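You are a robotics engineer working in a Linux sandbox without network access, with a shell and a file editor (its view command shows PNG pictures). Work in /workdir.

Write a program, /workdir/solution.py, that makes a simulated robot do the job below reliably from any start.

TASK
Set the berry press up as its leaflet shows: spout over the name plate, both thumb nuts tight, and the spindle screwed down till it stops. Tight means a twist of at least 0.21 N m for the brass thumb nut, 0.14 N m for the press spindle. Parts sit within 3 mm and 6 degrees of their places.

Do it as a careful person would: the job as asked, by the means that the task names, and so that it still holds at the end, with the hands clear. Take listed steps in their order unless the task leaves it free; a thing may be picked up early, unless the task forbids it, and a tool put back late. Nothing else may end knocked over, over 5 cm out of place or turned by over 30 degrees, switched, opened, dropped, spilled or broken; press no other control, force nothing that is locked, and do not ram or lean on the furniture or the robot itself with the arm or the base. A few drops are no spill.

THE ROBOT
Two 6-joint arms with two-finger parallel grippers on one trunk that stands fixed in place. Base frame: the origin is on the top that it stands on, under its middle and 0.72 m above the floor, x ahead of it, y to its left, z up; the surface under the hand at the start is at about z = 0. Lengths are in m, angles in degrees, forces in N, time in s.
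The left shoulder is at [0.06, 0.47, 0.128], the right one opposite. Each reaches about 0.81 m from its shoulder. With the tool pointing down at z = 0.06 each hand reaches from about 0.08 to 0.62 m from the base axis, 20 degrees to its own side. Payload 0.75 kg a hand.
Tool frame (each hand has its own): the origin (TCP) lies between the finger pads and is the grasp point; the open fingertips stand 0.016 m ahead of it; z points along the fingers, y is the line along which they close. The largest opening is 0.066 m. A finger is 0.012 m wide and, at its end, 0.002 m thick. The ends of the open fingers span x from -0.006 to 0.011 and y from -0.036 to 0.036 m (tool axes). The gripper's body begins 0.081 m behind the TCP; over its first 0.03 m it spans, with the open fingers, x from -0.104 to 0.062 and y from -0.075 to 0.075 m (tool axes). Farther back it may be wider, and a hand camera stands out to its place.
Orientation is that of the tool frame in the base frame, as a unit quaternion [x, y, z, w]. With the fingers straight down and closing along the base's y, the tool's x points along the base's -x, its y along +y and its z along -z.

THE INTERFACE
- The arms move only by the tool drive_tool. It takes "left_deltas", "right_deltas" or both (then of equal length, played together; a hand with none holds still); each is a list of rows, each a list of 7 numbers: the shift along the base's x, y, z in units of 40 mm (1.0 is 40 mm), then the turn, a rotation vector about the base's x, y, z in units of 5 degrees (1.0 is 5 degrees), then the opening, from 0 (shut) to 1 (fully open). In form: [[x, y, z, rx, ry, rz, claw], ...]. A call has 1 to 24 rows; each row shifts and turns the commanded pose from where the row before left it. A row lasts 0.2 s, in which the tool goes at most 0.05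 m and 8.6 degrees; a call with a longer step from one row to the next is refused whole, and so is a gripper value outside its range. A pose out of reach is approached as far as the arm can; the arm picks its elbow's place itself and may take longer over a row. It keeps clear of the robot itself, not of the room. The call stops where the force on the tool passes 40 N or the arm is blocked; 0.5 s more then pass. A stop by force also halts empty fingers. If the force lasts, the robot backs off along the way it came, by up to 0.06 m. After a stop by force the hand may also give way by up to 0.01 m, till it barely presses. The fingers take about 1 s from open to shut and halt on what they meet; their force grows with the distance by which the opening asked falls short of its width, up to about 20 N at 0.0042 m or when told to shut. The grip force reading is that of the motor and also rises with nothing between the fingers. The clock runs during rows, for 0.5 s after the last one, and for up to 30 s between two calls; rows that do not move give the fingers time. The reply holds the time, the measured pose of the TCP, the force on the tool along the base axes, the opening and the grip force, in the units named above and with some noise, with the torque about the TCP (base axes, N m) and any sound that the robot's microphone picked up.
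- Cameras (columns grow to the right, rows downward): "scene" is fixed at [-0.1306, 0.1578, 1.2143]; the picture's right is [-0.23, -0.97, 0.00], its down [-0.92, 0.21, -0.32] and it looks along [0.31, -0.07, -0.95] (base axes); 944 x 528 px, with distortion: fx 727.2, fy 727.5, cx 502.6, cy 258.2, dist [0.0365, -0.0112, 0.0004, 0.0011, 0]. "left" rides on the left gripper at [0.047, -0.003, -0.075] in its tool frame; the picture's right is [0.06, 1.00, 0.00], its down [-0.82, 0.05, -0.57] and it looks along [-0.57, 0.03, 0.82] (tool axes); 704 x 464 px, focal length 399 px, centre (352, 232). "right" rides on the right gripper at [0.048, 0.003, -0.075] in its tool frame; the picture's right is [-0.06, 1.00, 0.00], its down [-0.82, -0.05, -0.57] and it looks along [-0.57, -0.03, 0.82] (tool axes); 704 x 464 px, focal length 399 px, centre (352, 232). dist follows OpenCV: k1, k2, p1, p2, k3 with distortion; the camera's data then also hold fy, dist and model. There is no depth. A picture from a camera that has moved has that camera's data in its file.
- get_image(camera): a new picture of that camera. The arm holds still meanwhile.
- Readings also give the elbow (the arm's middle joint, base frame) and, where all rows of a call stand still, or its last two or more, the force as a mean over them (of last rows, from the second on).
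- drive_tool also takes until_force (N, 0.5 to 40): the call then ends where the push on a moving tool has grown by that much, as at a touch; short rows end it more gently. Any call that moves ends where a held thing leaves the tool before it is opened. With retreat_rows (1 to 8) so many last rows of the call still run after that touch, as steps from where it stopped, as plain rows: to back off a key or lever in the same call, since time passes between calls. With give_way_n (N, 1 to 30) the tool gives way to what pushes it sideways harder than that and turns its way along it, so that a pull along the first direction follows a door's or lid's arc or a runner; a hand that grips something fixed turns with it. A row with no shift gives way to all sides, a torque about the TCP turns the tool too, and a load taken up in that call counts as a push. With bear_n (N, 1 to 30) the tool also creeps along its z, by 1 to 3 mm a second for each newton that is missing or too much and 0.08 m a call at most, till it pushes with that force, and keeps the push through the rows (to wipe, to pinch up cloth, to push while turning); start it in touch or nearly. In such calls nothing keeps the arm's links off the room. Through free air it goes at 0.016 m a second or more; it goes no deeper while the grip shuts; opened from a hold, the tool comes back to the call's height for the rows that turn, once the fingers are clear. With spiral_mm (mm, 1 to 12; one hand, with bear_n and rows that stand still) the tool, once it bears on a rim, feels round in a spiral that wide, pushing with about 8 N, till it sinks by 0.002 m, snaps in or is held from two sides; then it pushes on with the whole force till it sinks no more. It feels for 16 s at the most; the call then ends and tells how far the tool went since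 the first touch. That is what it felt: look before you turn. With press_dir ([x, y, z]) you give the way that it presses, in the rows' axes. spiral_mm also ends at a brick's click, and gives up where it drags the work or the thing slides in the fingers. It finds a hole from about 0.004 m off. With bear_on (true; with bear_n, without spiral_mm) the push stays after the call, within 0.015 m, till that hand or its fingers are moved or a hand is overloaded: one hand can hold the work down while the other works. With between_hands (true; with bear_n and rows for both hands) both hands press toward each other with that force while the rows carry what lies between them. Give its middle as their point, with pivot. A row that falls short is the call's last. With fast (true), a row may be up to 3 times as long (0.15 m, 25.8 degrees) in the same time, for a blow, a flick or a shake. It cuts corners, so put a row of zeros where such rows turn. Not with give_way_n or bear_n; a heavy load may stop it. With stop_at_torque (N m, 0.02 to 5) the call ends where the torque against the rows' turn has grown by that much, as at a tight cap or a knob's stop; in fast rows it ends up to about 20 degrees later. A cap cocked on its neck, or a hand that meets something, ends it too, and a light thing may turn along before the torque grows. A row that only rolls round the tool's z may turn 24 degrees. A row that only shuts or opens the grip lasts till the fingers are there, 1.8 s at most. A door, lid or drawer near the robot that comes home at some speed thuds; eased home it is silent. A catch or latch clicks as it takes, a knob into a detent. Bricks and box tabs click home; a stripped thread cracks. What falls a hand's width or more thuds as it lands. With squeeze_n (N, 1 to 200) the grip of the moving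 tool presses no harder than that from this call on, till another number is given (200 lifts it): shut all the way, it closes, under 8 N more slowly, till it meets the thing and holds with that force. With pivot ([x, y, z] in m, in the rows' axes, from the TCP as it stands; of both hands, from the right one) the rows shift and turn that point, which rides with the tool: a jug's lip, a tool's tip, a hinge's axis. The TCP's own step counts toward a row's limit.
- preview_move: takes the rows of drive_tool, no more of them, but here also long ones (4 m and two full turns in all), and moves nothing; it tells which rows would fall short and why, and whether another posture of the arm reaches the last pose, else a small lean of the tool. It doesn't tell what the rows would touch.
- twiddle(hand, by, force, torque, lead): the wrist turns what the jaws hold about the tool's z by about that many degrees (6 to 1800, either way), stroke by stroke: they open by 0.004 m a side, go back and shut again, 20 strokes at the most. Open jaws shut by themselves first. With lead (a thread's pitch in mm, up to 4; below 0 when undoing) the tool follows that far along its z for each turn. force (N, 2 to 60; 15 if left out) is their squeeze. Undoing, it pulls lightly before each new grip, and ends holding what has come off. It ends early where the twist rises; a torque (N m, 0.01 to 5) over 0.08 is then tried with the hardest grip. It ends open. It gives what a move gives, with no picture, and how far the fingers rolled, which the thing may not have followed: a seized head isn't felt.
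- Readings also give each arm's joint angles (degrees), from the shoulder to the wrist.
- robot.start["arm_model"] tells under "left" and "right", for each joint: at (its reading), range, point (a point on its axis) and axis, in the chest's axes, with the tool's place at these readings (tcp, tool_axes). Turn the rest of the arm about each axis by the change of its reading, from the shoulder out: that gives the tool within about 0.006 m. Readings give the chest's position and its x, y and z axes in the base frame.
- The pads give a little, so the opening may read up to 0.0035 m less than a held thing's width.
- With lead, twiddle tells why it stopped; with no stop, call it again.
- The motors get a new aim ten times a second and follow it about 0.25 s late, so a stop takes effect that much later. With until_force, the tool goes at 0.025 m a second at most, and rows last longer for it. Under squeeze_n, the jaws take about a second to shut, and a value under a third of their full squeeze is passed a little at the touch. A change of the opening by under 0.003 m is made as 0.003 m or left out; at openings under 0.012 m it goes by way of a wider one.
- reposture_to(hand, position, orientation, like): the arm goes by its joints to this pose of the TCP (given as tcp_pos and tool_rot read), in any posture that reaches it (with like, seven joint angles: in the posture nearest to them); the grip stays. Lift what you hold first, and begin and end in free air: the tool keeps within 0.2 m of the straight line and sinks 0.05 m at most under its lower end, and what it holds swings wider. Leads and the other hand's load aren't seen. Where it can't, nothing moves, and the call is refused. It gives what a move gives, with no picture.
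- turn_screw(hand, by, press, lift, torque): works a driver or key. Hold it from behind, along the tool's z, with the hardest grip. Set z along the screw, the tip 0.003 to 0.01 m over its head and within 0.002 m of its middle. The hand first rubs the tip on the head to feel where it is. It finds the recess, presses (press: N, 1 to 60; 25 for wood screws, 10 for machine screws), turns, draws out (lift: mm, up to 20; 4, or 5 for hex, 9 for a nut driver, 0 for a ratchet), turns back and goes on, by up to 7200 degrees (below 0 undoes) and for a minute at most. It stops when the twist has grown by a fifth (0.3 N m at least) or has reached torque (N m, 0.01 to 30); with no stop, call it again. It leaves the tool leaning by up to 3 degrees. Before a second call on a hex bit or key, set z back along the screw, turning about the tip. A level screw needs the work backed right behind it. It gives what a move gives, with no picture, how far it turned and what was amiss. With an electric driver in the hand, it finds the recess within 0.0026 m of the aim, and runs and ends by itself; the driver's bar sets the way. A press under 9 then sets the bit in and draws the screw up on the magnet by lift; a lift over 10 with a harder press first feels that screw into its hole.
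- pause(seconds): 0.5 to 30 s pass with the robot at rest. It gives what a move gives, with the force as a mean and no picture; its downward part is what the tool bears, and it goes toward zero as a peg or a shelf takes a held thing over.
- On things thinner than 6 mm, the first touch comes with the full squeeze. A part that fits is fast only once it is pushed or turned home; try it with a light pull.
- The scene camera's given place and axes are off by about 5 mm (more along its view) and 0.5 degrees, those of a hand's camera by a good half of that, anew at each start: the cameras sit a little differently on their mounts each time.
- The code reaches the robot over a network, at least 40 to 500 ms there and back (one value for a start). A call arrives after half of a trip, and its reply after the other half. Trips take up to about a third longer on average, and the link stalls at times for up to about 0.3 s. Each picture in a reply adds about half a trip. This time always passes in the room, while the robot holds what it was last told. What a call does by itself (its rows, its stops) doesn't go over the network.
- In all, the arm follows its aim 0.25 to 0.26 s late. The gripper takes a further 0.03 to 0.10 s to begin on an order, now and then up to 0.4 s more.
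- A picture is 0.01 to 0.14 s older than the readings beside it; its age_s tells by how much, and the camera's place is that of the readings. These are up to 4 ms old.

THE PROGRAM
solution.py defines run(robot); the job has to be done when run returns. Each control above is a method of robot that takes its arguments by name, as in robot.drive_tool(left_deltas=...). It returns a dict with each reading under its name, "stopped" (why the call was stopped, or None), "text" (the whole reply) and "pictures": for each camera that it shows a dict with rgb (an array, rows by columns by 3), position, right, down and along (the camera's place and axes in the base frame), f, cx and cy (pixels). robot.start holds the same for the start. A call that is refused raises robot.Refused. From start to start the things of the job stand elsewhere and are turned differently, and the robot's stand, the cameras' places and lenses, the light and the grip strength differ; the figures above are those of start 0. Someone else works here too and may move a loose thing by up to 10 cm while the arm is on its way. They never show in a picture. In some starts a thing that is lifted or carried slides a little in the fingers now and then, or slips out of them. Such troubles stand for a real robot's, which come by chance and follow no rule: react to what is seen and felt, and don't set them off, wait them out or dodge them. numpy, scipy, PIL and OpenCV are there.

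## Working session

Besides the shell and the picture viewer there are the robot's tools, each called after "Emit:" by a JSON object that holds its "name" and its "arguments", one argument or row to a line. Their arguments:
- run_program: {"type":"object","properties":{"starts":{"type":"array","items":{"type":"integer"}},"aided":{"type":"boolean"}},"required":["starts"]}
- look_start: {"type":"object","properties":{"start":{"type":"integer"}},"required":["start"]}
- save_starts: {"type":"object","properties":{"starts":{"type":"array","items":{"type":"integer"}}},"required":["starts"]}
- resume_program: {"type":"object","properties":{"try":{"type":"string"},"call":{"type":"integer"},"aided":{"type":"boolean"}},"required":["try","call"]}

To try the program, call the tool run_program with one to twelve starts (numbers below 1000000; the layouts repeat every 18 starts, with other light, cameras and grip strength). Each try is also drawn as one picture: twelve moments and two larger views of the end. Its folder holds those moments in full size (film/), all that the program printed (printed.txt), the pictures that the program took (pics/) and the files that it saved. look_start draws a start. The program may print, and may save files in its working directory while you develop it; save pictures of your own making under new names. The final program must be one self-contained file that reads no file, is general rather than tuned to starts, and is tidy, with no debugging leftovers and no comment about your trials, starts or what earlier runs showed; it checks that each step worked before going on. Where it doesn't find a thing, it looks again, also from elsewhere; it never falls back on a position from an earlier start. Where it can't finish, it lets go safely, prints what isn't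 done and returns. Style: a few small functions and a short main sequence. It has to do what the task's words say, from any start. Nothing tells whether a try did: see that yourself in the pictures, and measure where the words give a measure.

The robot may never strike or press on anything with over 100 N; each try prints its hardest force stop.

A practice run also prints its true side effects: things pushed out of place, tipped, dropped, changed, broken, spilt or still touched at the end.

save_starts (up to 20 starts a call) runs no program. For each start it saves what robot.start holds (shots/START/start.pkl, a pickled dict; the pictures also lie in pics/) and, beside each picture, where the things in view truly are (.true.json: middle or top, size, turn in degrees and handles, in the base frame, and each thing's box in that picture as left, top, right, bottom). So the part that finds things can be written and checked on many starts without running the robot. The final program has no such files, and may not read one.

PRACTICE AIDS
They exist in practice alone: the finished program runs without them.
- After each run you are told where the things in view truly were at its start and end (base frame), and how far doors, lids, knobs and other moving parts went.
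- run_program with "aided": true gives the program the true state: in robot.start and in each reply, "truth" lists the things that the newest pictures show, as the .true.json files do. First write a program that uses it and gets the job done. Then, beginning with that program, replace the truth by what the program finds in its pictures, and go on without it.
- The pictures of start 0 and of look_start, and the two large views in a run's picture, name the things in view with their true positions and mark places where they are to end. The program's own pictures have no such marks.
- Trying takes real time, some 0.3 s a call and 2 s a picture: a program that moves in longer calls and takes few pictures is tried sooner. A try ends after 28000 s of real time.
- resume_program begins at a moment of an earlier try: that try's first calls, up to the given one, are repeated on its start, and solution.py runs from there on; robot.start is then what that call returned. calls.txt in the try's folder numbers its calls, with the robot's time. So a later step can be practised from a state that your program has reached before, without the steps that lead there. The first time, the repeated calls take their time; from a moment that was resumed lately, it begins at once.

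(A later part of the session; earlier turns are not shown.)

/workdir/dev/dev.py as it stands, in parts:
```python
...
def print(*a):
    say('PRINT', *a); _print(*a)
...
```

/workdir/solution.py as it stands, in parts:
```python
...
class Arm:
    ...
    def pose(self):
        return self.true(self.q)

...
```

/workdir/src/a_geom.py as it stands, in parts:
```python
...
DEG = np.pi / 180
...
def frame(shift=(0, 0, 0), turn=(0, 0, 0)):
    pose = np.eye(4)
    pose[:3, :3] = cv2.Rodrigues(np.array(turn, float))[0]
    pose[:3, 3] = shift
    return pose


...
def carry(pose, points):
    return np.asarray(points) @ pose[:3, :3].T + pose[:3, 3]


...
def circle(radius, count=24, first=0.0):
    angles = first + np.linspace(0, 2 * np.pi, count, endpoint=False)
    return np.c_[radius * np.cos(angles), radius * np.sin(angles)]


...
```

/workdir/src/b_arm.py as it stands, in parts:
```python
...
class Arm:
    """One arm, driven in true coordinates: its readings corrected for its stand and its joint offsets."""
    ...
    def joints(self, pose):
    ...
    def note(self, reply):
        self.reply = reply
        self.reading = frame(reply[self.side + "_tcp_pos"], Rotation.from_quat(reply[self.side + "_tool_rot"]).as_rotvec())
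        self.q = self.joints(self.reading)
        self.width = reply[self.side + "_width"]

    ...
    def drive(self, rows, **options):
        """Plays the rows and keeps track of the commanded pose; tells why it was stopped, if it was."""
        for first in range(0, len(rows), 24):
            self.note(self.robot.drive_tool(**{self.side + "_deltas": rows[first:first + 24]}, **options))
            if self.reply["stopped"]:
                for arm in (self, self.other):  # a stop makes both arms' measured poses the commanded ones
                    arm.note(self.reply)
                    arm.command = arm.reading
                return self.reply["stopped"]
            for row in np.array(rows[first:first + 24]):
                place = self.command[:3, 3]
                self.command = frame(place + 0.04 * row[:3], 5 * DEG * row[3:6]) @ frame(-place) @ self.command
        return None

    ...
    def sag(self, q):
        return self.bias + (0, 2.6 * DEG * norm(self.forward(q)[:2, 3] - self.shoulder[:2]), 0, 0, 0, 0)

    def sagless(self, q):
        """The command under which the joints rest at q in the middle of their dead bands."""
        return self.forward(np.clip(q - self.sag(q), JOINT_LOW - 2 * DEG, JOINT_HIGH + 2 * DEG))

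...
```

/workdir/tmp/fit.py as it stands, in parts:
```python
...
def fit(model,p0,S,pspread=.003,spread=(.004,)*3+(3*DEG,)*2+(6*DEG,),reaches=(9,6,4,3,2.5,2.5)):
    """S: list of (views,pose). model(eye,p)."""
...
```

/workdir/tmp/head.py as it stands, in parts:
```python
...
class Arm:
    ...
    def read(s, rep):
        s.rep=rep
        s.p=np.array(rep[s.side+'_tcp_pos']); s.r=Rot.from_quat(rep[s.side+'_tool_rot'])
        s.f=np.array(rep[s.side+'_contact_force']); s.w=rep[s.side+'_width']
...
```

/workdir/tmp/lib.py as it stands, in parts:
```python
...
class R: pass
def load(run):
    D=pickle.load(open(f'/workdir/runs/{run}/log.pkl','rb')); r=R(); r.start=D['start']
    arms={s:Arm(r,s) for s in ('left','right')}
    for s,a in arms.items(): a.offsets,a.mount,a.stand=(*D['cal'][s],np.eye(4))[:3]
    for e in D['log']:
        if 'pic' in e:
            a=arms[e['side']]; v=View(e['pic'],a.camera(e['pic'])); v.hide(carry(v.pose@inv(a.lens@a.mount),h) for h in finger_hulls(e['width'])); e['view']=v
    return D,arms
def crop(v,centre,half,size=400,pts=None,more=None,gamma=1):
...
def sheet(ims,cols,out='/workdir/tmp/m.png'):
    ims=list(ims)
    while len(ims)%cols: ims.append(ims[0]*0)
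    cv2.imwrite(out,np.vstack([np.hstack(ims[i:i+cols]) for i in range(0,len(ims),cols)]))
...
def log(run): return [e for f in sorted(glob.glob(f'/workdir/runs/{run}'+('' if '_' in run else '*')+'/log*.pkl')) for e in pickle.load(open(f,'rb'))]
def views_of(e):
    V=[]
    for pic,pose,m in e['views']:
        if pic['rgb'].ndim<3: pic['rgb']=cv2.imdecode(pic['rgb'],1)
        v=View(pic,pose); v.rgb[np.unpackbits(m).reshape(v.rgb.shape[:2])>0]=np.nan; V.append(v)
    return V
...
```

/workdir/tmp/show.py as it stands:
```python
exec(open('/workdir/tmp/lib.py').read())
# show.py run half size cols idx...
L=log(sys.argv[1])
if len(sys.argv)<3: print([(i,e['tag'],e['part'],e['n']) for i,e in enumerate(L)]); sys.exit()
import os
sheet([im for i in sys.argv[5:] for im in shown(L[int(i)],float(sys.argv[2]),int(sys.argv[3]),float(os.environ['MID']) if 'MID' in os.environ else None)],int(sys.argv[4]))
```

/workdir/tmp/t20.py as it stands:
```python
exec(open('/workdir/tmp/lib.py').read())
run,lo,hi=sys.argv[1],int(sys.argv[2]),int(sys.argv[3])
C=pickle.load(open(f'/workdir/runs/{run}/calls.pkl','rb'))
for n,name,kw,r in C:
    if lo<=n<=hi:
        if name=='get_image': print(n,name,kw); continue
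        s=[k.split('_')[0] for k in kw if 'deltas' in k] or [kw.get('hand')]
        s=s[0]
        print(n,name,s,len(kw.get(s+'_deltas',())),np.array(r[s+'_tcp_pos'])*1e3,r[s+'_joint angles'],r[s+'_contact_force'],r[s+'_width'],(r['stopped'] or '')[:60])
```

Emit:
{"name": "run_program", "arguments": {
  "starts": [12,1,3,8],
  "aided": true
}}

```text
start 12: the program ran to its end; ended at 1470 s after 980 calls; force stops 0; side effects: none; picture: runs/032_start12/film.png
truly, at the start (base frame, m): juice pan middle [0.107, 0.227, 0.013], turned -105.0 degrees; slatted press drum middle [0.234, 0.434, 0.038], turned -72.0 degrees; pressing plate middle [0.372, 0.339, 0.018], turned -87.0 degrees; pressure block middle [0.37, 0.22, 0.02], turned -45.0 degrees; red yoke middle [0.121, -0.177, 0.012], turned -94.0 degrees; oak column middle [0.366, -0.192, 0.082], turned -86.0 degrees; oak column middle [0.37, -0.252, 0.082], turned -86.0 degrees; press spindle middle [0.377, -0.337, 0.047], turned -86.0 degrees; brass thumb nut middle [0.296, -0.234, 0.008], turned -72.0 degrees; brass thumb nut middle [0.28, -0.178, 0.008], turned -72.0 degrees; spindle holder middle [0.371, -0.267, 0.023], turned -86.0 degrees; carousel leaflet middle [0.535, -0.402, 0.133], turned 92.0 degrees
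truly, at the end (base frame, m): juice pan middle [0.235, 0.01, 0.037], turned -89.0 degrees; slatted press drum middle [0.252, 0.01, 0.066], turned -132.0 degrees; pressing plate middle [0.251, 0.01, 0.096], turned -88.0 degrees; pressure block middle [0.252, 0.011, 0.11], turned 2.0 degrees; red yoke middle [0.253, 0.01, 0.148], turned -88.0 degrees; oak column middle [0.25, 0.098, 0.08], turned -23.0 degrees; oak column middle [0.254, -0.077, 0.08], turned -54.0 degrees; press spindle middle [0.253, 0.01, 0.174], turned -67.0 degrees; brass thumb nut middle [0.255, -0.078, 0.162], turned -4.0 degrees; brass thumb nut middle [0.25, 0.098, 0.162], turned 68.0 degrees; spindle holder middle [0.37, -0.267, 0.023], turned -86.0 degrees
Trying again: the drum is no longer where it was seen.

start 1: the program ran to its end; ended at 1739 s after 917 calls; force stops 0; side effects: none; picture: runs/032_start1/film.png
truly, at the start (base frame, m): juice pan middle [0.144, 0.212, 0.013], turned -98.0 degrees; slatted press drum middle [0.252, 0.371, 0.038], turned -83.0 degrees; pressing plate middle [0.357, 0.347, 0.018], turned -117.0 degrees; pressure block middle [0.385, 0.245, 0.02], turned -47.0 degrees; red yoke middle [0.182, -0.282, 0.012], turned -66.0 degrees; oak column middle [0.406, -0.228, 0.082], turned -91.0 degrees; oak column middle [0.404, -0.288, 0.082], turned -91.0 degrees; press spindle middle [0.403, -0.373, 0.047], turned -91.0 degrees; brass thumb nut middle [0.393, -0.126, 0.008], turned -78.0 degrees; brass thumb nut middle [0.309, -0.164, 0.008], turned -92.0 degrees; spindle holder middle [0.404, -0.303, 0.023], turned -91.0 degrees; carousel leaflet middle [0.586, -0.371, 0.133], turned 97.0 degrees
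truly, at the end (base frame, m): juice pan middle [0.25, 0.012, 0.037], turned -84.0 degrees; slatted press drum middle [0.267, 0.014, 0.066], turned -128.0 degrees; pressing plate middle [0.267, 0.014, 0.096], turned -124.0 degrees; pressure block middle [0.267, 0.014, 0.11], turned -83.0 degrees; red yoke middle [0.266, 0.013, 0.148], turned -83.0 degrees; oak column middle [0.277, -0.073, 0.08], turned -55.0 degrees; oak column middle [0.256, 0.101, 0.08], turned -109.0 degrees; press spindle middle [0.266, 0.013, 0.174], turned -38.0 degrees; brass thumb nut middle [0.277, -0.073, 0.162], turned -78.0 degrees; brass thumb nut middle [0.256, 0.101, 0.162], turned -99.0 degrees; spindle holder middle [0.404, -0.303, 0.023], turned -91.0 degrees
Trying again: the spindle is not between the fingers.

start 3: the program ran to its end; ended at 1807 s after 1012 calls; force stops 0; side effects: none; picture: runs/032_start3/film.png
truly, at the start (base frame, m): juice pan middle [0.131, 0.238, 0.013], turned -80.0 degrees; slatted press drum middle [0.228, 0.396, 0.038], turned -100.0 degrees; pressing plate middle [0.37, 0.37, 0.018], turned -100.0 degrees; pressure block middle [0.326, 0.144, 0.02], turned -109.0 degrees; red yoke middle [0.119, -0.186, 0.012], turned -95.0 degrees; oak column middle [0.32, -0.279, 0.082], turned -85.0 degrees; oak column middle [0.325, -0.339, 0.082], turned -85.0 degrees; press spindle middle [0.332, -0.424, 0.047], turned -85.0 degrees; brass thumb nut middle [0.266, -0.16, 0.008], turned -116.0 degrees; brass thumb nut middle [0.204, -0.233, 0.008], turned -59.0 degrees; spindle holder middle [0.327, -0.354, 0.023], turned -85.0 degrees; carousel leaflet middle [0.489, -0.429, 0.133], turned 88.0 degrees; press leaflet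 middle [0.533, 0.404, 0.133], turned -92.0 degrees
truly, at the end (base frame, m): juice pan middle [0.219, 0.003, 0.037], turned -93.0 degrees; slatted press drum middle [0.235, 0.0, 0.066], turned -162.0 degrees; pressing plate middle [0.235, 0.001, 0.096], turned -110.0 degrees; pressure block middle [0.235, 0.001, 0.11], turned -3.0 degrees; red yoke middle [0.234, 0.001, 0.148], turned -92.0 degrees; oak column middle [0.238, 0.089, 0.08], turned -27.0 degrees; oak column middle [0.231, -0.087, 0.08], turned 23.0 degrees; press spindle middle [0.234, 0.001, 0.174], turned -47.0 degrees; brass thumb nut middle [0.237, 0.089, 0.162], turned -115.0 degrees; brass thumb nut middle [0.231, -0.087, 0.162], turned -38.0 degrees; spindle holder middle [0.326, -0.354, 0.023], turned -85.0 degrees
Trying again: the spindle is not between the fingers.

start 8: the program ran to its end; ended at 1658 s after 1003 calls; force stops 0; side effects: none; picture: runs/032_start8/film.png
truly, at the start (base frame, m): juice pan middle [0.149, 0.177, 0.013], turned -126.0 degrees; slatted press drum middle [0.279, 0.394, 0.038], turned -112.0 degrees; pressing plate middle [0.4, 0.315, 0.018], turned -95.0 degrees; pressure block middle [0.359, 0.107, 0.02], turned -65.0 degrees; red yoke middle [0.119, -0.133, 0.012], turned -61.0 degrees; oak column middle [0.31, -0.303, 0.082], turned -98.0 degrees; oak column middle [0.302, -0.363, 0.082], turned -98.0 degrees; press spindle middle [0.291, -0.447, 0.047], turned -98.0 degrees; brass thumb nut middle [0.24, -0.199, 0.008], turned -71.0 degrees; brass thumb nut middle [0.215, -0.273, 0.008], turned -88.0 degrees; spindle holder middle [0.3, -0.378, 0.023], turned -98.0 degrees; carousel leaflet middle [0.471, -0.463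, 0.133], turned 83.0 degrees
truly, at the end (base frame, m): juice pan middle [0.234, -0.014, 0.037], turned -97.0 degrees; slatted press drum middle [0.25, -0.015, 0.066], turned -164.0 degrees; pressing plate middle [0.25, -0.015, 0.096], turned -117.0 degrees; pressure block middle [0.25, -0.015, 0.11], turned 84.0 degrees; red yoke middle [0.25, -0.015, 0.148], turned -97.0 degrees; oak column middle [0.259, 0.072, 0.08], turned -75.0 degrees; oak column middle [0.239, -0.102, 0.08], turned -61.0 degrees; press spindle middle [0.25, -0.015, 0.174], turned -43.0 degrees; brass thumb nut middle [0.24, -0.102, 0.162], turned -25.0 degrees; brass thumb nut middle [0.26, 0.073, 0.162], turned -38.0 degrees; spindle holder middle [0.3, -0.378, 0.023], turned -98.0 degrees
Trying again: the pan is not between the fingers.
```

```bash
cd /workdir; cp solution.py tmp/sol032.py; cat > tmp/brief.sh <<'E'
#!/bin/bash
for d in /workdir/runs/$1_start*; do echo "== $(basename $d)"; sed -E 's/  regrip \[[^]]*\] [0-9.]+//g; s/ +/ /g' $d/dev.txt | grep -E "${2:-PRINT|SOUND|tighten|STOP}" | grep -v "torque grew" | sed -E 's/0\.([0-9]+),/\1/g; s/the commanded pose.*//' | cut -c1-${3:-190}; done
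E
chmod +x tmp/brief.sh; tmp/brief.sh 032
```

```text
== 032_start1
[630 1140s] tighten 0.35 [29 31 0.35] grip 31.5
[753 1409s] tighten 0.34 [29 3 0.34] grip 31.3
[862 1637s] PRINT Trying again: the spindle is not between the fingers.
[900 1705s] tighten 0.44 [17 19 21 26 26 28 3 3 31 0.44] grip 31.3
== 032_start12
[140 200s] PRINT Trying again: the drum is no longer where it was seen.
[718 1009s] tighten 0.38 [23 29 0.38] grip 32.9
[841 1233s] tighten 0.34 [27 29 0.34] grip 33.2
[963 1443s] tighten 0.7 [13 18 17 2 23 22 24 28 28 3 0.7] grip 32.9
== 032_start3
[680 1177s] tighten 0.35 [25 25 29 29 29 23 22 28 21 18 15 23 28 31 0.35] grip 32.4
[819 1454s] tighten 0.35 [31 28 26 24 24 22 17 21 18 23 28 0.35] grip 33.1
[957 1717s] PRINT Trying again: the spindle is not between the fingers.
[996 1776s] tighten 0.39 [16 25 27 26 27 32 0.39] grip 31.2
== 032_start8
[130 211s] PRINT Trying again: the pan is not between the fingers.
[734 1161s] tighten 0.35 [2 25 27 25 29 28 3 23 22 19 22 14 12 08 2 27 0.35] grip 25.1
[861 1404s] tighten 0.33 [24 27 28 27 3 0.33] grip 25.0
[987 1628s] tighten 0.38 [28 29 31 32 0.38] grip 25.0
```

View /workdir/runs/032_start8/film.png

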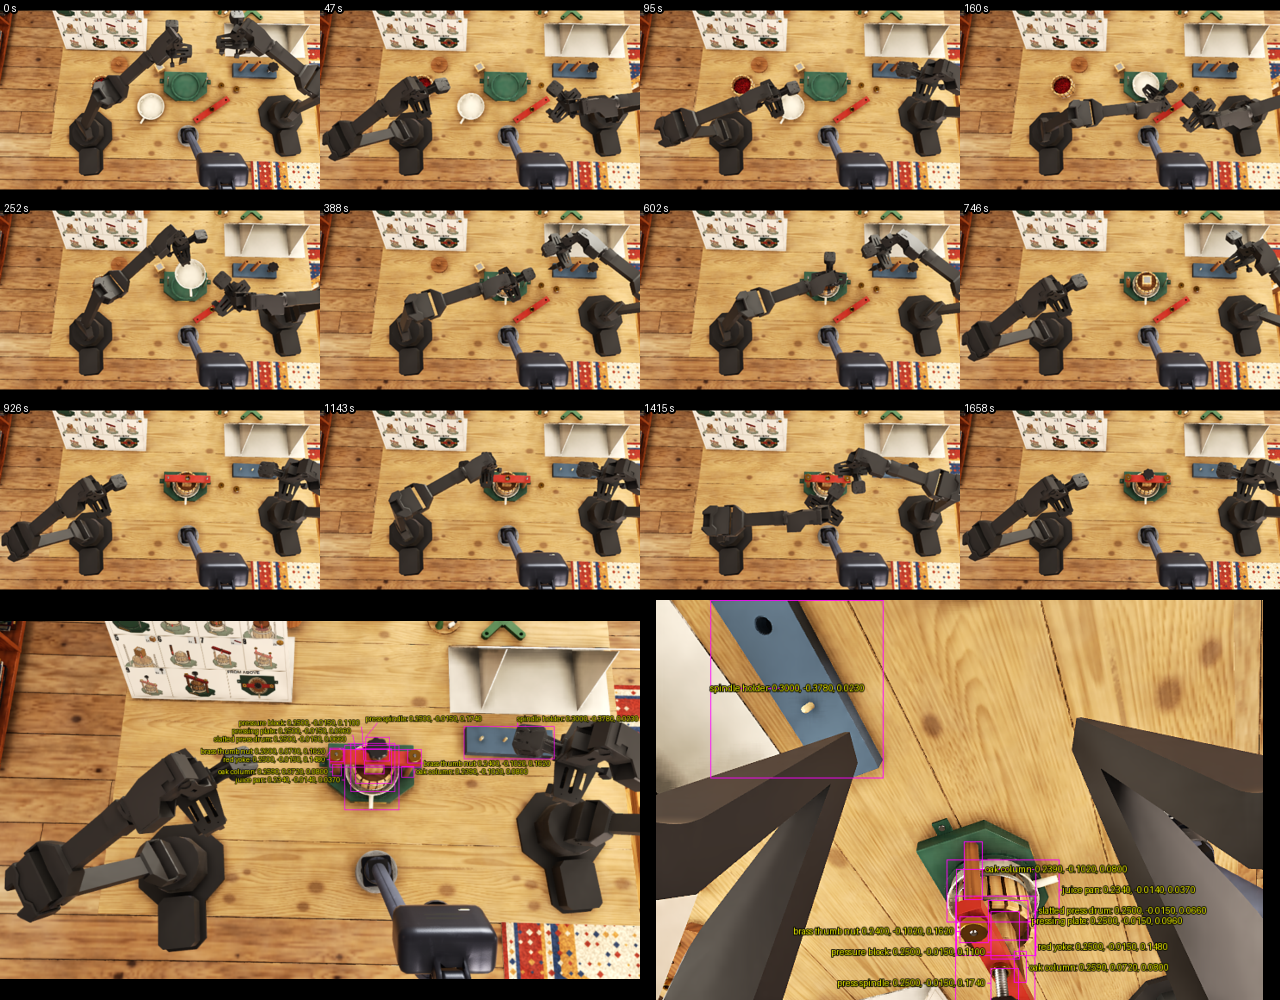

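```bash
cd /workdir && for s in 1 3 12 8; do sed 's/  */ /g' runs/032_start$s/dev.txt | awk '/PLACED spindle/{p=1} p' | grep -v "tighten\|END" | sed 's/regrip//g; s/stopped in row.*//' | cut -c1-230; done; sed 's/  */ /g' runs/032_start8/dev.txt | awk '/PLACED drum/{print; exit} 1' | grep -v "survey\|calib" | sed 's/moved.* at / at /; s/lower.*\(([^)]*) ([^)]*)\)$/lower \1/' | cut -c1-150
```

```text
[823 1535s] PLACED spindle [ -0.4 -1.8 152.2 -1.5 0.8 45.3] [([0.266, 0.013, 0.198], -38.0, 0)]
[828 1547s] pre-grasp [ 1.4 -0.1 0.2 0. 0.1 -0.4] 0.83
  [-0.7 -0.7 -2.3] 46.4  [-0.7 -1.1 -1.1] 46.6  [-0.3 -0.9 1.6] 45.6  [-0.7 -0.5 2.1] 45.4[854 1624s] STOP drive_tool 
[862 1637s] PRINT Trying again: the spindle is not between the fingers.
[873 1654s] gauge spindle moved [ 0.2 1.5 2.3 0. -0.1 9.5] at [ -0. -0.3 131.6 0. -0.1 2.1] 0.69
[878 1663s] pre-grasp [-0.1 -0.3 0.8 0. 0.1 -0.3] 0.79
[884 1678s] STOP drive_tool 
[911 1721s] gauge spindle moved [ 2.2 -0. -0.6 0.2 -1.8 7.2] at [ 2.1 -0.6 128.6 0.1 -1.8 -0.2] 0.71
[915 1736s] SCREWED [([0.266, 0.013, 0.174], -38.0, 0)]
[917 1609s] PLACED spindle [ -0.5 -1.1 152.5 -1.3 0.6 44.6] [([0.234, 0.001, 0.198], -47.0, 0)]
[922 1620s] pre-grasp [-0.4 -2.6 1.8 -0.2 0.1 0.2] 0.82
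  [ 0.2 -0.3 -0.1] 46.2  [0.9 0.1 1. ] 46.2  [-0.1 -0. 1.5] 46.2  [-0.3 -0.3 1.1] 46.2  [ 0.6 0.1 -2.4] 46.2[949 1706s] STOP drive_tool 
[957 1717s] PRINT Trying again: the spindle is not between the fingers.
[968 1734s] gauge spindle moved [ 1. -0.6 0.2 -2. -0.7 11. ] at [ 0.5 -1.7 129.5 -2. -0.8 13.3] 0.73
[973 1743s] pre-grasp [ 0.1 -3. 0.8 -0.1 -0.3 -0.3] 0.81
[981 1754s] STOP drive_tool 
[1007 1792s] gauge spindle moved [-1. 2.2 -1.3 -0. 0.2 -4.2] at [ -0.6 0.5 128.1 -0. 0.2 -1.9] 0.72
[1010 1805s] SCREWED [([0.234, 0.001, 0.174], -47.0, 0)]
[910 1331s] PLACED spindle [ -0.1 -0.1 151.9 0.1 -0.1 44.9] [([0.252, 0.01, 0.198], -44.0, 0)]
[915 1341s] pre-grasp [ 0.4 0.4 1. -0.1 0. 0.1] 0.78
  [-1. -0.8 -1. ] 46.2  [-1.2 -0.9 1.4] 46.2  [-0.8 0.1 1. ] 46.2  [-1.4 -1. -1.6] 46.2  [-1.4 -1.2 0.5] 46.2[944 1418s] STOP drive_tool 
[975 1458s] gauge spindle moved [-0.6 1. -2.1 0.3 1. 22.9] at [ -0.6 1. 126.7 0.3 0.9 21.5] 0.69
[978 1468s] SCREWED [([0.253, 0.01, 0.174], -67.0, 0)]
[933 1515s] PLACED spindle [ -0.2 -1.2 152.2 -1. 0.4 44.7] [([0.25, -0.015, 0.198], -52.0, 0)]
[938 1526s] pre-grasp [ 0.1 -1.4 2.2 -0.1 -0.2 0.3] 0.83
  [ 1.2 -0.2 -2.3] 46.4  [ 1. -0.3 1.4] 46.4  [ 0. -0.5 -1.3] 46.4  [ 0.1 -0.8 -0.2] 46.8  [-0.3 -0.7 -0.5] 46.8[974 1610s] STOP drive_tool 
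[998 1643s] gauge spindle moved [-3. -2.7 -0.4 -1.7 2.4 47.2] at [ -2.9 -4.2 128.9 -1.9 2.4 53.7] 0.65
[1001 1656s] SCREWED [([0.25, -0.015, 0.174], -43.0, 0)]
[51 97s] close [ 0.4 -0. -2. -0. 0. -0.1] 0.9
[51 97s] plan pan 1.48 tilt 28 yaws -81 -51
[54 101s] pre-grasp [ 0.2 0.2 -0.6 -0.1 -0.1 0. ] 0.81
[58 107s] gripped 0.004
[68 123s] gauge pan  at [ 0.3 -5.5 184. -2. 2.5 -17.7] 0.85
[75 134s] gauge pan  at [ 1.4 -0.3 49. -0.5 -0.6 18. ] 0.86
[81 142s] lower (-0.6 0.5 3.8) (0.1 0.4 0.2)
[86 148s] gauge pan  at [-0.8 1. 22.8 0.2 0.7 -6.1] 0.93
[91 154s] lower (1.1 -0.2 0.5)
[96 160s] gauge pan  at [ 1.3 -0.7 23. 0.4 -0.2 7. ] 0.92
[100 165s] lower (0.6 0.3 0.4)
[105 171s] gauge pan  at [ 1. 1.2 22. 0.3 -0.8 -7. ] 0.92
[109 176s] lower (-0.4 0.8 -0.5)
[120 190s] gauge pan  at [-1.1 0.5 22. 0.3 0.1 7.6] 0.95
[122 195s] plan pan 2.79 tilt 28 yaws -89 -96
[125 199s] pre-grasp [-0.1 0.9 -0.4 -0.3 0. -0. ] 0.78
[130 211s] PRINT Trying again: the pan is not between the fingers.
[141 226s] gauge pan  at [ 0.9 1.4 22.2 0.2 -0.1 6.6] 0.95
[143 231s] plan pan 2.67 tilt 19 yaws -75 -81
[146 234s] pre-grasp [ 0.5 0.8 -0.4 -0.2 -0. -0. ] 0.71
[152 243s] gripped 0.0028
[162 257s] gauge pan  at [ 3. -6.2 187.4 1.8 -2.3 4.6] 0.89
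[169 267s] gauge pan  at [-1. 2. 48.5 -0.2 0.3 -0.3] 0.95
[175 274s] lower (-1.1 -0.5 5.4) (0.6 0.3 0.5)
[180 280s] gauge pan  at [-0. -0.5 23.6 -0.1 -0. 0.3] 0.95
[191 294s] gauge pan  at [-0.2 -0.5 22.2 0.2 -0.1 0.4] 0.95
[194 304s] PLACED pan [-0.2 -0.5 22.2 0.2 -0.1 0.4] [([0.234, -0.014, 0.037], -97.0, 0)]
[206 323s] close [-0. -0. -0.9 -0.1 -0. 0. ] 0.78
[206 323s] plan drum 0.1 tilt 15 yaws -22 -74
[209 327s] pre-grasp [-0.9 -0.2 -0.9 0. -0. -0. ] 0.8
[216 336s] gripped 0.0072
[226 353s] gauge drum  at [ -0.5 0.5 191.6 -1.4 -0.2 -157.4] 0.8
[233 364s] gauge drum  at [ 0.9 0.5 71.3 -0.3 -0.3 -157.7] 0.79
[242 375s] lower (0.5 0.2 5.4) (-0.3 0.5 -0.1)
[247 380s] gauge drum  at [ 0.3 -0.6 26.6 0.4 -0.7 -157.7] 0.76
[258 395s] gauge drum  at [ 0.1 -0.7 26.5 -0. -0.6 -157.8] 0.8
[261 405s] PLACED drum [ 0.1 -0.7 26.5 -0. -0.6 -157.8] [([0.25, -0.015, 0.066], -164.0, 0)]
```

```bash
cd /workdir && python3 tmp/show.py 032_start8 .115 500 3 3 5 && python3 tmp/t20.py 032_start8 126 131 && python3 tmp/t20.py 032_start1 853 863 | cut -c1-160; python3 tmp/t20.py 032_start3 949 957 | cut -c1-160
```

```text
126 drive_tool left 3 [312.1 -18.1  91.4] [55.2, 31.0, 0.0, 75.1, 24.4, 60.4, -36.5] [0.3, -0.6, 1.0] 0.022 
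127 drive_tool left 2 [311.9 -15.7  75.7] [55.0, 31.4, 0.0, 77.7, 25.3, 57.4, -38.6] [0.3, -1.1, 1.6] 0.022 
128 drive_tool left 2 [309.9 -16.4  50. ] [55.3, 33.2, 0.0, 79.9, 26.3, 53.8, -40.8] [1.1, 1.6, 4.5] 0.0216 
129 drive_tool left 2 [311.3 -16.9  49.2] [55.1, 33.7, 0.0, 79.1, 26.4, 54.5, -40.3] [-3.8, 4.0, -0.3] 0.022 
130 drive_tool left 3 [316.5 -15.9  48.1] [54.6, 34.0, 0.0, 78.9, 26.4, 54.3, -41.0] [2.0, -1.0, -3.2] 0.0104 
131 drive_tool left 3 [314.3 -15.6  48.4] [54.7, 34.0, 0.0, 78.8, 26.4, 54.9, -40.4] [-2.0, 3.3, -0.1] 0.0216 
853 drive_tool left 3 [261.6   9.3 215.1] [65.9, 29.4, 0.0, 50.1, 1.3, 98.0, 138.5] [2.0, -3.1, -1.1] 0.0454 
854 drive_tool left 24 [261.8   6.8 213. ] [65.7, 29.6, 0.0, 50.3, 1.8, 97.2, 5.5] [1.6, -1.9, 0.0] 0.0454 stopped in row 12 (left hand): the torque grew by the
855 drive_tool left 3 [261.7   6.9 213.3] [65.7, 29.6, 0.0, 50.3, 1.8, 97.3, 5.6] [2.2, -4.2, 2.8] 0.0604 
856 drive_tool left 7 [260.4   8.3 217.7] [66.2, 31.1, 0.0, 46.7, 0.9, 101.0, 140.9] [-2.8, 5.3, -2.7] 0.0604 
857 drive_tool left 2 [261.1   8.6 223.8] [66.0, 31.4, 0.0, 45.0, 1.2, 102.2, 141.0] [4.3, -8.4, 3.4] 0.0604 
858 drive_tool left 2 [260.9  10.1 228.6] [65.9, 31.0, 0.0, 44.7, 1.3, 102.7, 140.4] [4.0, -8.5, 3.2] 0.0604 
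859 drive_tool left 2 [259.2  11.4 238.7] [66.0, 30.0, 0.0, 44.6, 1.3, 102.7, 141.0] [4.0, -8.6, 3.3] 0.0604 
860 drive_tool left 2 [260.4  11.5 232.7] [65.9, 29.9, 0.0, 45.8, 1.4, 101.8, 140.4] [-0.3, -0.7, 0.5] 0.0604 
861 drive_tool left 1 [260.3  12.2 236.3] [65.9, 29.9, 0.0, 45.2, 1.3, 102.5, 140.4] [-1.6, 3.9, -2.4] 0.0604 
862 drive_tool left 3 [257.2  10.3 238.5] [66.2, 29.7, 0.0, 45.0, 1.4, 102.3, 140.5] [2.5, -6.9, 5.9] 0.0 
863 drive_tool left 3 [260.6  12.5 238.4] [65.8, 29.7, 0.0, 45.0, 1.3, 102.4, 140.5] [-0.8, 2.4, -1.7] 0.0643 
949 drive_tool right 24 [233.5   6.1 212.4] [70.7, 30.8, 0.0, 48.3, -2.0, 98.8, -52.1] [2.1, 5.9, 9.6] 0.0462 stopped in row 9 (right hand): the torque grew by 
950 drive_tool right 3 [233.5   6.2 212.2] [70.7, 30.8, 0.0, 48.4, -2.0, 98.7, -53.3] [0.4, 4.6, 3.2] 0.0603 
951 drive_tool right 5 [232.1   4.8 216.8] [70.2, 31.7, 0.0, 46.0, -0.3, 101.3, -143.7] [-0.1, -2.1, -0.8] 0.0603 
952 drive_tool right 2 [231.3   5.3 219.2] [70.5, 31.7, 0.0, 45.4, -0.9, 101.6, -144.5] [3.1, 7.6, 2.8] 0.0603 
953 drive_tool right 2 [234.6   4.5 220. ] [70.7, 31.6, 0.0, 45.4, -2.2, 101.4, -144.8] [3.6, 8.5, 3.2] 0.0603 
954 drive_tool right 2 [233.4   4.8 219.9] [70.7, 31.6, 0.0, 45.4, -2.1, 101.6, -144.9] [0.6, 2.0, 2.1] 0.0603 
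955 drive_tool right 2 [232.2   5.3 218.6] [70.7, 32.0, 0.0, 45.1, -1.7, 101.8, -145.1] [0.1, 2.5, 2.2] 0.0603 
956 drive_tool right 1 [231.5   3.6 232.2] [70.7, 32.0, 0.0, 42.3, -1.7, 104.1, -146.4] [-1.3, -5.7, -3.7] 0.0603 
957 drive_tool right 3 [231.4   3.5 233.7] [70.7, 32.0, 0.0, 42.1, -1.7, 104.2, -146.7] [0.4, -2.1, -1.2] 0.0 
```

View /workdir/tmp/m.png

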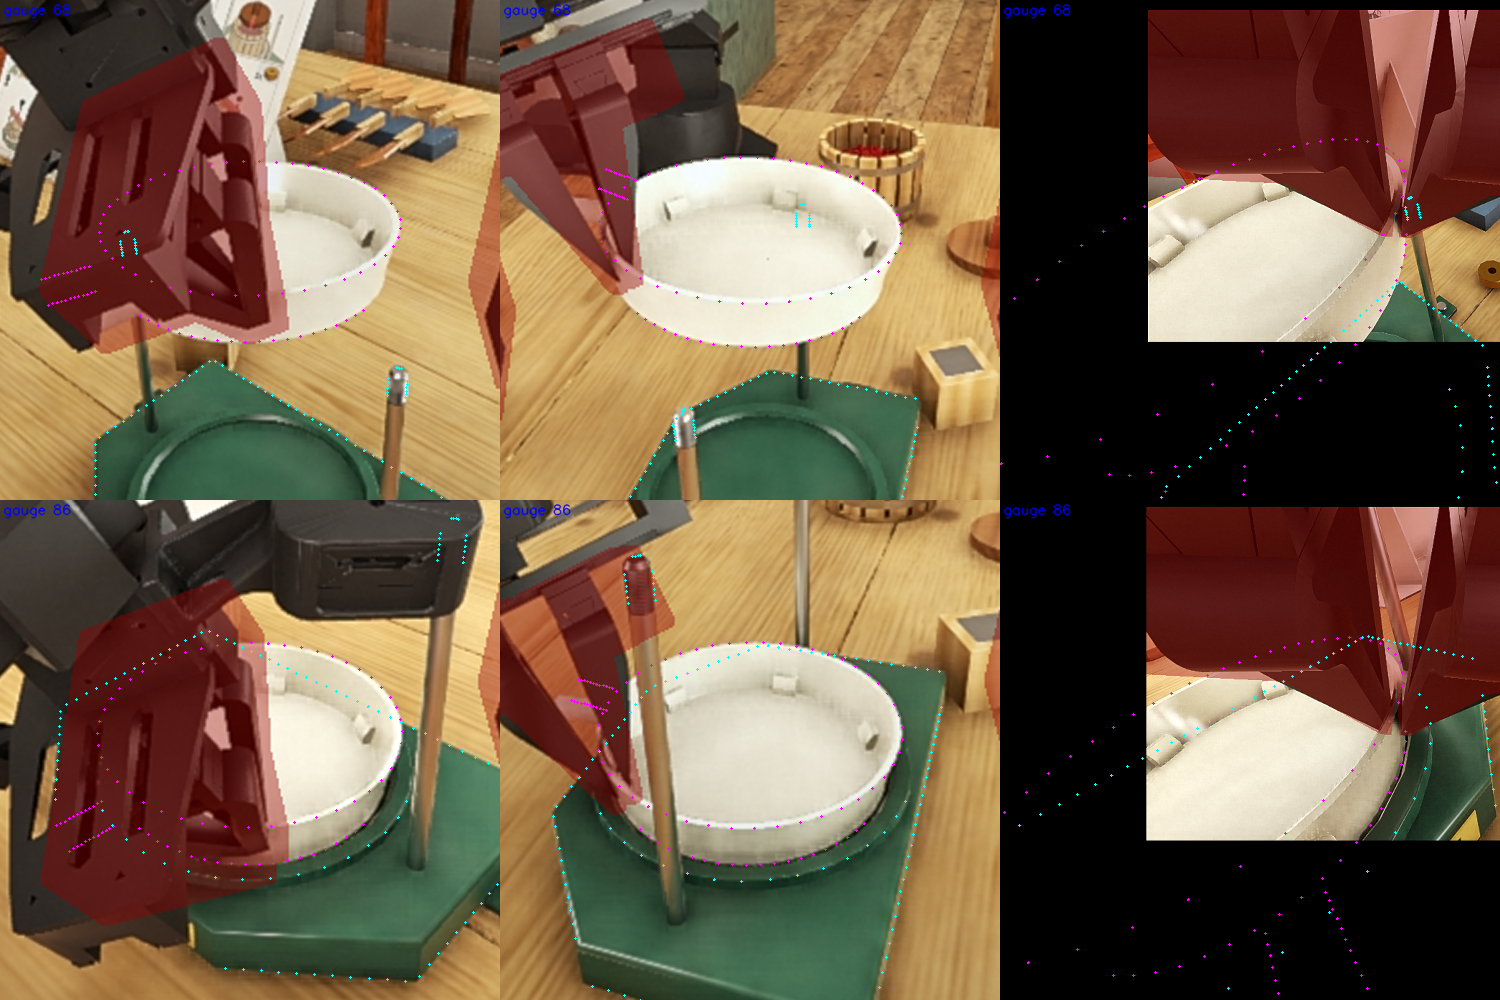

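```bash
cd /workdir && cat > tmp/t25.py <<'E'
exec(open('/workdir/tmp/lib.py').read())
np.set_printoptions(precision=1)
run,lo,hi=sys.argv[1],int(sys.argv[2]),int(sys.argv[3])
C=pickle.load(open(f'/workdir/runs/{run}/calls.pkl','rb'))
for n,name,kw,r in C:
    if lo<=n<=hi and name=='drive_tool':
        s=[k.split('_')[0] for k in kw if 'deltas' in k][0]; R=np.array(kw[s+'_deltas'])
        print(n,len(R),'rows',R[:,:3].sum(0)*40,R[:,3:6].sum(0)*5,'->',np.array(r[s+'_tcp_pos'])*1e3,r[s+'_joint angles'],r[s+'_width'],'STOP' if r['stopped'] else '')
E
python3 tmp/t25.py 032_start1 849 862;  python3 tmp/t25.py 032_start3 947 957; python3 tmp/t25.py 032_start8 973 982; python3 - <<'E'
import pickle
C=pickle.load(open('/workdir/runs/032_start1/calls.pkl','rb'))
for k in (853,855): print(C[k][3]['text'][:420].replace('\n',' | '))
E
```

```text
849 3 rows [0. 0. 0.] [0. 0. 0.] -> [261.2   9.7 220.1] [65.9, 29.7, 0.0, 48.7, 1.4, 99.2, 138.7] 0.0456 
850 24 rows [ 0.   0.  -4.5] [   2.5  -22.1 -269.1] -> [259.6   8.  215.2] [66.0, 29.5, 0.0, 50.0, 1.7, 98.0, -130.9] 0.0452 
851 3 rows [0. 0. 0.] [0. 0. 0.] -> [259.9   8.1 215.2] [66.0, 29.5, 0.0, 50.1, 1.6, 98.0, -131.4] 0.0604 
852 13 rows [0. 0. 0.] [ -2.5  22.1 269.1] -> [260.2   9.2 215.1] [66.0, 29.5, 0.0, 50.0, 1.4, 98.2, 138.5] 0.0604 
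853 3 rows [0. 0. 0.] [0. 0. 0.] -> [261.6   9.3 215.1] [65.9, 29.4, 0.0, 50.1, 1.3, 98.0, 138.5] 0.0454 
854 24 rows [ 0.   0.  -4.5] [   2.5  -22.1 -269.1] -> [261.8   6.8 213. ] [65.7, 29.6, 0.0, 50.3, 1.8, 97.2, 5.5] 0.0454 STOP
855 3 rows [0. 0. 0.] [0. 0. 0.] -> [261.7   6.9 213.3] [65.7, 29.6, 0.0, 50.3, 1.8, 97.3, 5.6] 0.0604 
856 7 rows [0. 0. 0.] [  1.2   8.  134.8] -> [260.4   8.3 217.7] [66.2, 31.1, 0.0, 46.7, 0.9, 101.0, 140.9] 0.0604 
857 2 rows [-1.2  5.6 22.9] [-2.1 -0.6  0. ] -> [261.1   8.6 223.8] [66.0, 31.4, 0.0, 45.0, 1.2, 102.2, 141.0] 0.0604 
858 2 rows [-0.6  1.   5.2] [-0.6 -0.2 -0.3] -> [260.9  10.1 228.6] [65.9, 31.0, 0.0, 44.7, 1.3, 102.7, 140.4] 0.0604 
859 2 rows [-3.   1.   8.8] [-0.9 -0.4  0.2] -> [259.2  11.4 238.7] [66.0, 30.0, 0.0, 44.6, 1.3, 102.7, 141.0] 0.0604 
860 2 rows [  4.5  -2.7 -18.8] [ 2.   0.9 -0.3] -> [260.4  11.5 232.7] [65.9, 29.9, 0.0, 45.8, 1.4, 101.8, 140.4] 0.0604 
861 1 rows [-1.5  1.4 11.5] [-1.1 -0.6  0. ] -> [260.3  12.2 236.3] [65.9, 29.9, 0.0, 45.2, 1.3, 102.5, 140.4] 0.0604 
862 3 rows [0. 0. 0.] [0. 0. 0.] -> [257.2  10.3 238.5] [66.2, 29.7, 0.0, 45.0, 1.4, 102.3, 140.5] 0.0 
947 13 rows [0. 0. 0.] [-12.5 -11.7 269.5] -> [233.5   3.8 213.7] [70.6, 30.8, 0.0, 48.0, -2.0, 99.6, -128.4] 0.0603 
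948 3 rows [0. 0. 0.] [0. 0. 0.] -> [232.9   4.5 213.8] [70.7, 30.8, 0.0, 48.1, -1.9, 99.4, -128.6] 0.0462 
949 24 rows [ 0.   0.  -4.5] [  12.5   11.7 -269.5] -> [233.5   6.1 212.4] [70.7, 30.8, 0.0, 48.3, -2.0, 98.8, -52.1] 0.0462 STOP
950 3 rows [0. 0. 0.] [0. 0. 0.] -> [233.5   6.2 212.2] [70.7, 30.8, 0.0, 48.4, -2.0, 98.7, -53.3] 0.0603 
951 5 rows [0. 0. 0.] [-3.8 -2.  89.9] -> [232.1   4.8 216.8] [70.2, 31.7, 0.0, 46.0, -0.3, 101.3, -143.7] 0.0603 
952 2 rows [-2.9 -3.2 17.8] [ 1.4 -1.3  1.1] -> [231.3   5.3 219.2] [70.5, 31.7, 0.0, 45.4, -0.9, 101.6, -144.5] 0.0603 
953 2 rows [ 2.5 -0.9  0.4] [-0.4 -1.1 -0.1] -> [234.6   4.5 220. ] [70.7, 31.6, 0.0, 45.4, -2.2, 101.4, -144.8] 0.0603 
954 2 rows [ -0.6   3.9 -18.7] [-1.8  1.2  0.1] -> [233.4   4.8 219.9] [70.7, 31.6, 0.0, 45.4, -2.1, 101.6, -144.9] 0.0603 
955 2 rows [ 0.4 -0.1 -0.4] [-0. -0. -0.] -> [232.2   5.3 218.6] [70.7, 32.0, 0.0, 45.1, -1.7, 101.8, -145.1] 0.0603 
956 1 rows [-1.1 -1.9 23. ] [ 1.4 -0.4  2. ] -> [231.5   3.6 232.2] [70.7, 32.0, 0.0, 42.3, -1.7, 104.1, -146.4] 0.0603 
957 3 rows [0. 0. 0.] [0. 0. 0.] -> [231.4   3.5 233.7] [70.7, 32.0, 0.0, 42.1, -1.7, 104.2, -146.7] 0.0 
973 3 rows [0. 0. 0.] [0. 0. 0.] -> [248.6 -14.8 212.8] [67.6, 28.3, 0.0, 52.4, -0.3, 98.7, -131.2] 0.0468 
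974 24 rows [ 0.   0.  -4.5] [   5.1   10.1 -269.8] -> [248.9 -14.6 211.4] [67.6, 28.4, 0.0, 52.5, -0.3, 98.6, -51.0] 0.0464 STOP
975 3 rows [0. 0. 0.] [0. 0. 0.] -> [248.9 -14.6 211.4] [67.6, 28.4, 0.0, 52.5, -0.3, 98.6, -52.1] 0.0596 
976 5 rows [0. 0. 0.] [-0.6 -0.7 90. ] -> [246.9 -15.1 216.5] [67.2, 28.9, 0.0, 50.7, 1.2, 100.5, -142.1] 0.0596 
977 2 rows [-1.9 -2.8 20.2] [ 2.3 -1.6  0.6] -> [249.1 -13.7 221.2] [67.1, 28.9, 0.0, 49.8, 1.0, 100.5, -142.8] 0.0596 
978 2 rows [-3.6  0.5  4. ] [ 0.4 -0.2  0.4] -> [245.2 -13.6 223.6] [67.5, 28.3, 0.0, 50.3, 1.0, 100.3, -143.1] 0.0596 
979 2 rows [  0.4  -6.7 -13. ] [-2.3  0.9 -0.3] -> [243.5 -19.7 211.8] [67.5, 28.2, 0.0, 52.7, 0.7, 100.4, -143.2] 0.0596 
980 2 rows [  2.3   4.7 -13.6] [-1.2  0.5 -0. ] -> [244.1 -19.5 212.9] [67.4, 28.2, 0.0, 52.5, 0.8, 100.3, -143.2] 0.0596 
981 1 rows [-10.3  -7.5   8. ] [-0.8  2.1  2.2] -> [237.2 -24.7 213.5] [67.4, 28.2, 0.0, 52.5, 2.2, 102.5, -144.3] 0.0596 
982 3 rows [0. 0. 0.] [0. 0. 0.] -> [233.2 -23.6 213.6] [67.7, 28.2, 0.0, 52.5, 2.7, 102.7, -144.6] 0.0456 
clock: 1624.5 | left_tcp_pos: [0.2618, 0.0068, 0.213] | left_tool_rot: [0.503, 0.864, -0.028, 0.011] | left_contact_force: [1.6, -1.9, 0.0] | left_moment: [0.08, 0.02, -0.04] | left_width: 0.0454 | left_gripper_force: 30.7 | left_joint angles: [65.7, 29.6, 0.0, 50.3, 1.8, 97.2, 5.5] | left_elbow: [0.142, 0.288, 0.3599] | right_tcp_pos: [0.1262, -0.3356, 0.3323] | right_tool_rot: [-0.526, 0.849, -0.034, -0.027] | right_contact_force: [0.2,
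clock: 1628.5 | left_tcp_pos: [0.2604, 0.0083, 0.2177] | left_tool_rot: [-0.605, 0.796, -0.008, -0.009] | left_contact_force: [-2.8, 5.3, -2.7] | left_moment: [-0.09, -0.07, 0.0] | left_width: 0.0604 | left_gripper_force: 0.1 | left_joint angles: [66.2, 31.1, 0.0, 46.7, 0.9, 101.0, 140.9] | left_elbow: [0.1431, 0.282, 0.3538] | right_tcp_pos: [0.1263, -0.3356, 0.3323] | right_tool_rot: [-0.526, 0.849, -0.034, -0.027] | right_contact_force
```

```bash
cd /workdir && cat > tmp/t26.py <<'E'
exec(open('/workdir/tmp/lib.py').read())
np.set_printoptions(precision=1)
from scipy.optimize import least_squares
# solve for the command just after each stop from the later long moves
for run in sys.argv[1:]:
  C=pickle.load(open(f'/workdir/runs/{run}/calls.pkl','rb'))
  st=pickle.load(open(glob.glob(f'/workdir/runs/{run}/state*.pkl')[0],'rb'))
  for i,(n,name,kw,r) in enumerate(C):
    if not r.get('stopped'): continue
    for d in st['arms']:
        a=Arm.__new__(Arm); a.__dict__.update(d); a.bias=np.zeros(6); a.note(r); M=a.reading; q0=a.q
        T=np.zeros(3); Rr=np.eye(4); obs=[]
        for n2,name2,kw2,r2 in C[i+1:]:
            if r2.get('stopped') or (name2=='reposture_to' and kw2['hand']==a.side): break
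            rows=kw2.get(a.side+'_deltas')
            if not rows: continue
            for row in np.array(rows): T=T+.04*row[:3]; Rr=frame(turn=5*DEG*row[3:6])@Rr
            qp=a.q; a.note(r2); dq=a.q-qp
            if len(rows)<24: obs.append((T,Rr,a.q,np.sign(dq)*(abs(dq)>1.5*DEG)))
        def res(x):
            out=[]
            for T,Rr,q,way in obs:
                P=Rr@frame(turn=x[3:])@M; P[:3,3]=M[:3,3]+x[:3]+T
                band=np.array([0.14, 0.55 + norm(P[:2, 3] - a.shoulder[:2]), 0.35, 0.15, 0.17, 0.12]) * DEG
                out.append((a.joints(P)+a.sag(q)-q-way*band)*abs(way)/DEG)
            return np.concatenate(out)
        if len(obs)<3: continue
        s=least_squares(res,np.zeros(6),loss='soft_l1',f_scale=.2); x=s.x
        P=frame(turn=x[3:])@M; P[:3,3]=M[:3,3]+x[:3]
        print(run[-7:],n,a.side[0],'*' if a.side+'_deltas' in kw else ' ',r['stopped'][28:45],'cmd-q',(a.joints(P)-q0)/DEG,'sag',round(a.sag(q0)[1]/DEG,1),'pose',x[:3]*1e3,x[3:]/DEG,len(obs))
E
python3 tmp/t26.py 032_start1 032_start3 032_start8 031_start1
```

```text
_start1 621 l * ): the torque gre cmd-q [ 0.2 -1.   0.  -0.3 -0.2 -1.3] sag 1.1 pose [0.  0.5 7. ] [-1.1 -0.1  1.5] 23
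_start1 621 r   ): the torque gre cmd-q [-0.  -0.3 -0.  -0.1 -0.  -0.2] sag 0.4 pose [-0.2 -1.1  0.9] [ 0.3 -0.2  0.2] 3
_start1 744 l   d): the torque gr cmd-q [ 0.  -0.3  0.1  0.1 -0.  -0. ] sag 0.4 pose [-0.2  1.4  0.4] [-0.2 -0.2  0.1] 10
_start1 744 r * d): the torque gr cmd-q [ 0.7 -1.1  0.2 -0.1 -0.2 -2.5] sag 1.2 pose [-5.1  1.7  8.1] [ 0.9 -0.6  3.2] 16
_start1 854 l * ): the torque gre cmd-q [13.6 -1.   0.2 -0.6  0.  -0.1] sag 1.3 pose [100.4  60.9   8. ] [-1.   0.1 13.6] 14
_start1 854 r   ): the torque gre cmd-q [-0.1 -0.4  0.5 -0.  -0.2 -0.1] sag 0.4 pose [-0.4 -1.5 -1.5] [-0. -0.  0.] 3
_start1 884 l * ): the torque gre cmd-q [-0.  -1.1 -0.1 -0.3 -0.  -1.6] sag 1.3 pose [-1.6  0.8 10.3] [-1.2 -0.1  1.5] 25
_start1 884 r   ): the torque gre cmd-q [-0.2 -0.5  0.5 -0.2 -0.1 -0.5] sag 0.4 pose [ 0.4 -2.3 -0.9] [ 0.  -0.2  0.2] 4
_start3 658 l * ): the torque gre cmd-q [-0.1 -0.9 -0.3 -0.4  0.3 -2.3] sag 1.1 pose [-2.1 -0.1  8. ] [-1.   0.   2.3] 36
_start3 658 r   ): the torque gre cmd-q [-0.1 -0.5  0.2 -0.3 -0.  -0.4] sag 0.4 pose [ 0.1 -2.4  0.5] [ 0.2 -0.3  0.2] 3
_start3 801 l   d): the torque gr cmd-q [-0.1 -0.4  0.1 -0.1 -0.  -0.1] sag 0.4 pose [-1.2  0.9  0.8] [-0.4 -0.  -0.1] 14
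_start3 801 r * d): the torque gr cmd-q [ 0.2 -1.  -0.3 -0.5  0.7 -1.8] sag 1.1 pose [-0.3 -2.   9.3] [ 0.3 -0.7  2. ] 25
_start3 949 l   ): the torque gre cmd-q [-0.  -0.4  0.2  0.2 -0.1  0.2] sag 0.4 pose [0.1 1.2 0.3] [-0.2 -0.3 -0.2] 3
_start3 949 r * ): the torque gre cmd-q [-9.9 -1.7  1.2  1.2 -1.2 -1.6] sag 1.3 pose [ 75.3 -36.1   8.3] [ 1.9  0.3 -8.1] 14
_start3 981 l   ): the torque gre cmd-q [-0.2 -0.3 -0.1  0.4  0.1 -0.1] sag 0.4 pose [-0.   1.3  1.6] [-0.2 -0.5 -0. ] 4
_start3 981 r * ): the torque gre cmd-q [ 0.3 -1.6  0.6 -0.3 -0.6 -2.6] sag 1.3 pose [-1.9 -1.2 10.7] [ 1.3 -0.8  2.8] 23
_start8 711 l * ): the torque gre cmd-q [ 0.1 -1.1  0.1 -0.2 -0.1 -1.9] sag 1.2 pose [-0.2  1.   8.2] [-1.2 -0.3  2. ] 38
_start8 711 r   ): the torque gre cmd-q [ 0.2 -0.4  0.  -0.   0.1 -0. ] sag 0.4 pose [-1.2 -1.2  0.8] [ 0.2 -0.1  0.3] 3
_start8 849 l   d): the torque gr cmd-q [ 0.1 -0.5  0.2  0.   0.   0.1] sag 0.4 pose [-0.6  2.2  0.8] [-0.3 -0.2  0. ] 10
_start8 849 r * d): the torque gr cmd-q [ 1.4 -1.8  1.4 -0.3 -1.6 -2.8] sag 1.1 pose [-8.8  2.3  5.9] [ 1.7 -1.2  4.3] 19
_start8 974 l   ): the torque gre cmd-q [-0.  -0.5  0.3  0.1  0.  -0. ] sag 0.4 pose [-0.8  2.1  0.1] [-0.2 -0.2  0. ] 4
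_start8 974 r * ): the torque gre cmd-q [-0.  -1.4  0.3  0.  -0.5 -2.4] sag 1.3 pose [-0.5 -1.2 10.3] [ 1.4 -0.6  2.4] 21
_start1 61 l * : the held thing  cmd-q [-0.1 -0.4  0.2 -0.2 -0.1  0.1] sag 0.8 pose [-1.   0.7  0.9] [-0.2  0.2 -0.1] 6
_start1 61 r   : the held thing  cmd-q [-0.1 -0.5  0.4  0.  -0.2 -0. ] sag 0.4 pose [-0.7 -1.7 -0.4] [ 0.3 -0.1 -0. ] 39
```

```bash
cd /workdir && python3 - <<'E'
def sub(f,a,b,n=1):
    s=open(f).read(); assert s.count(a)==n,(f,a,s.count(a)); open(f,'w').write(s.replace(a,b))
sub('src/b_arm.py','''# a stop makes both arms' measured poses the commanded ones
                    arm.note(self.reply)
                    arm.command = arm.reading
''','''# after a stop, both arms are told to rest where they are
                    arm.note(self.reply)
                    arm.bias = np.zeros(6)
                    arm.command = arm.sagless(arm.q)
''')
E
cat > tmp/t27.py <<'E'
exec(open('/workdir/tmp/fit.py').read())
ims=[]
for run,idx in (('032_start8',(1,8)),('032_start3',(2,4))):
    L=log(run)
    for i in idx:
        e=L[i]
        for v in views_of(e)[:2]:
            P=np.c_[circle(.056,6,30*DEG),np.full(6,.012)]
            eye=carry(inv(e['pose']),v.pose[:3,3]); o=np.argsort(P[:,:2]@eye[:2])
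            for k in o[[0,2]]: ims.append(crop(v,carry(e['pose'],P[k]),.018,300,carry(e['pose'],P),gamma=2.5))
sheet(ims,4)
E
python3 tmp/t27.py
```

```text
(no output)
```

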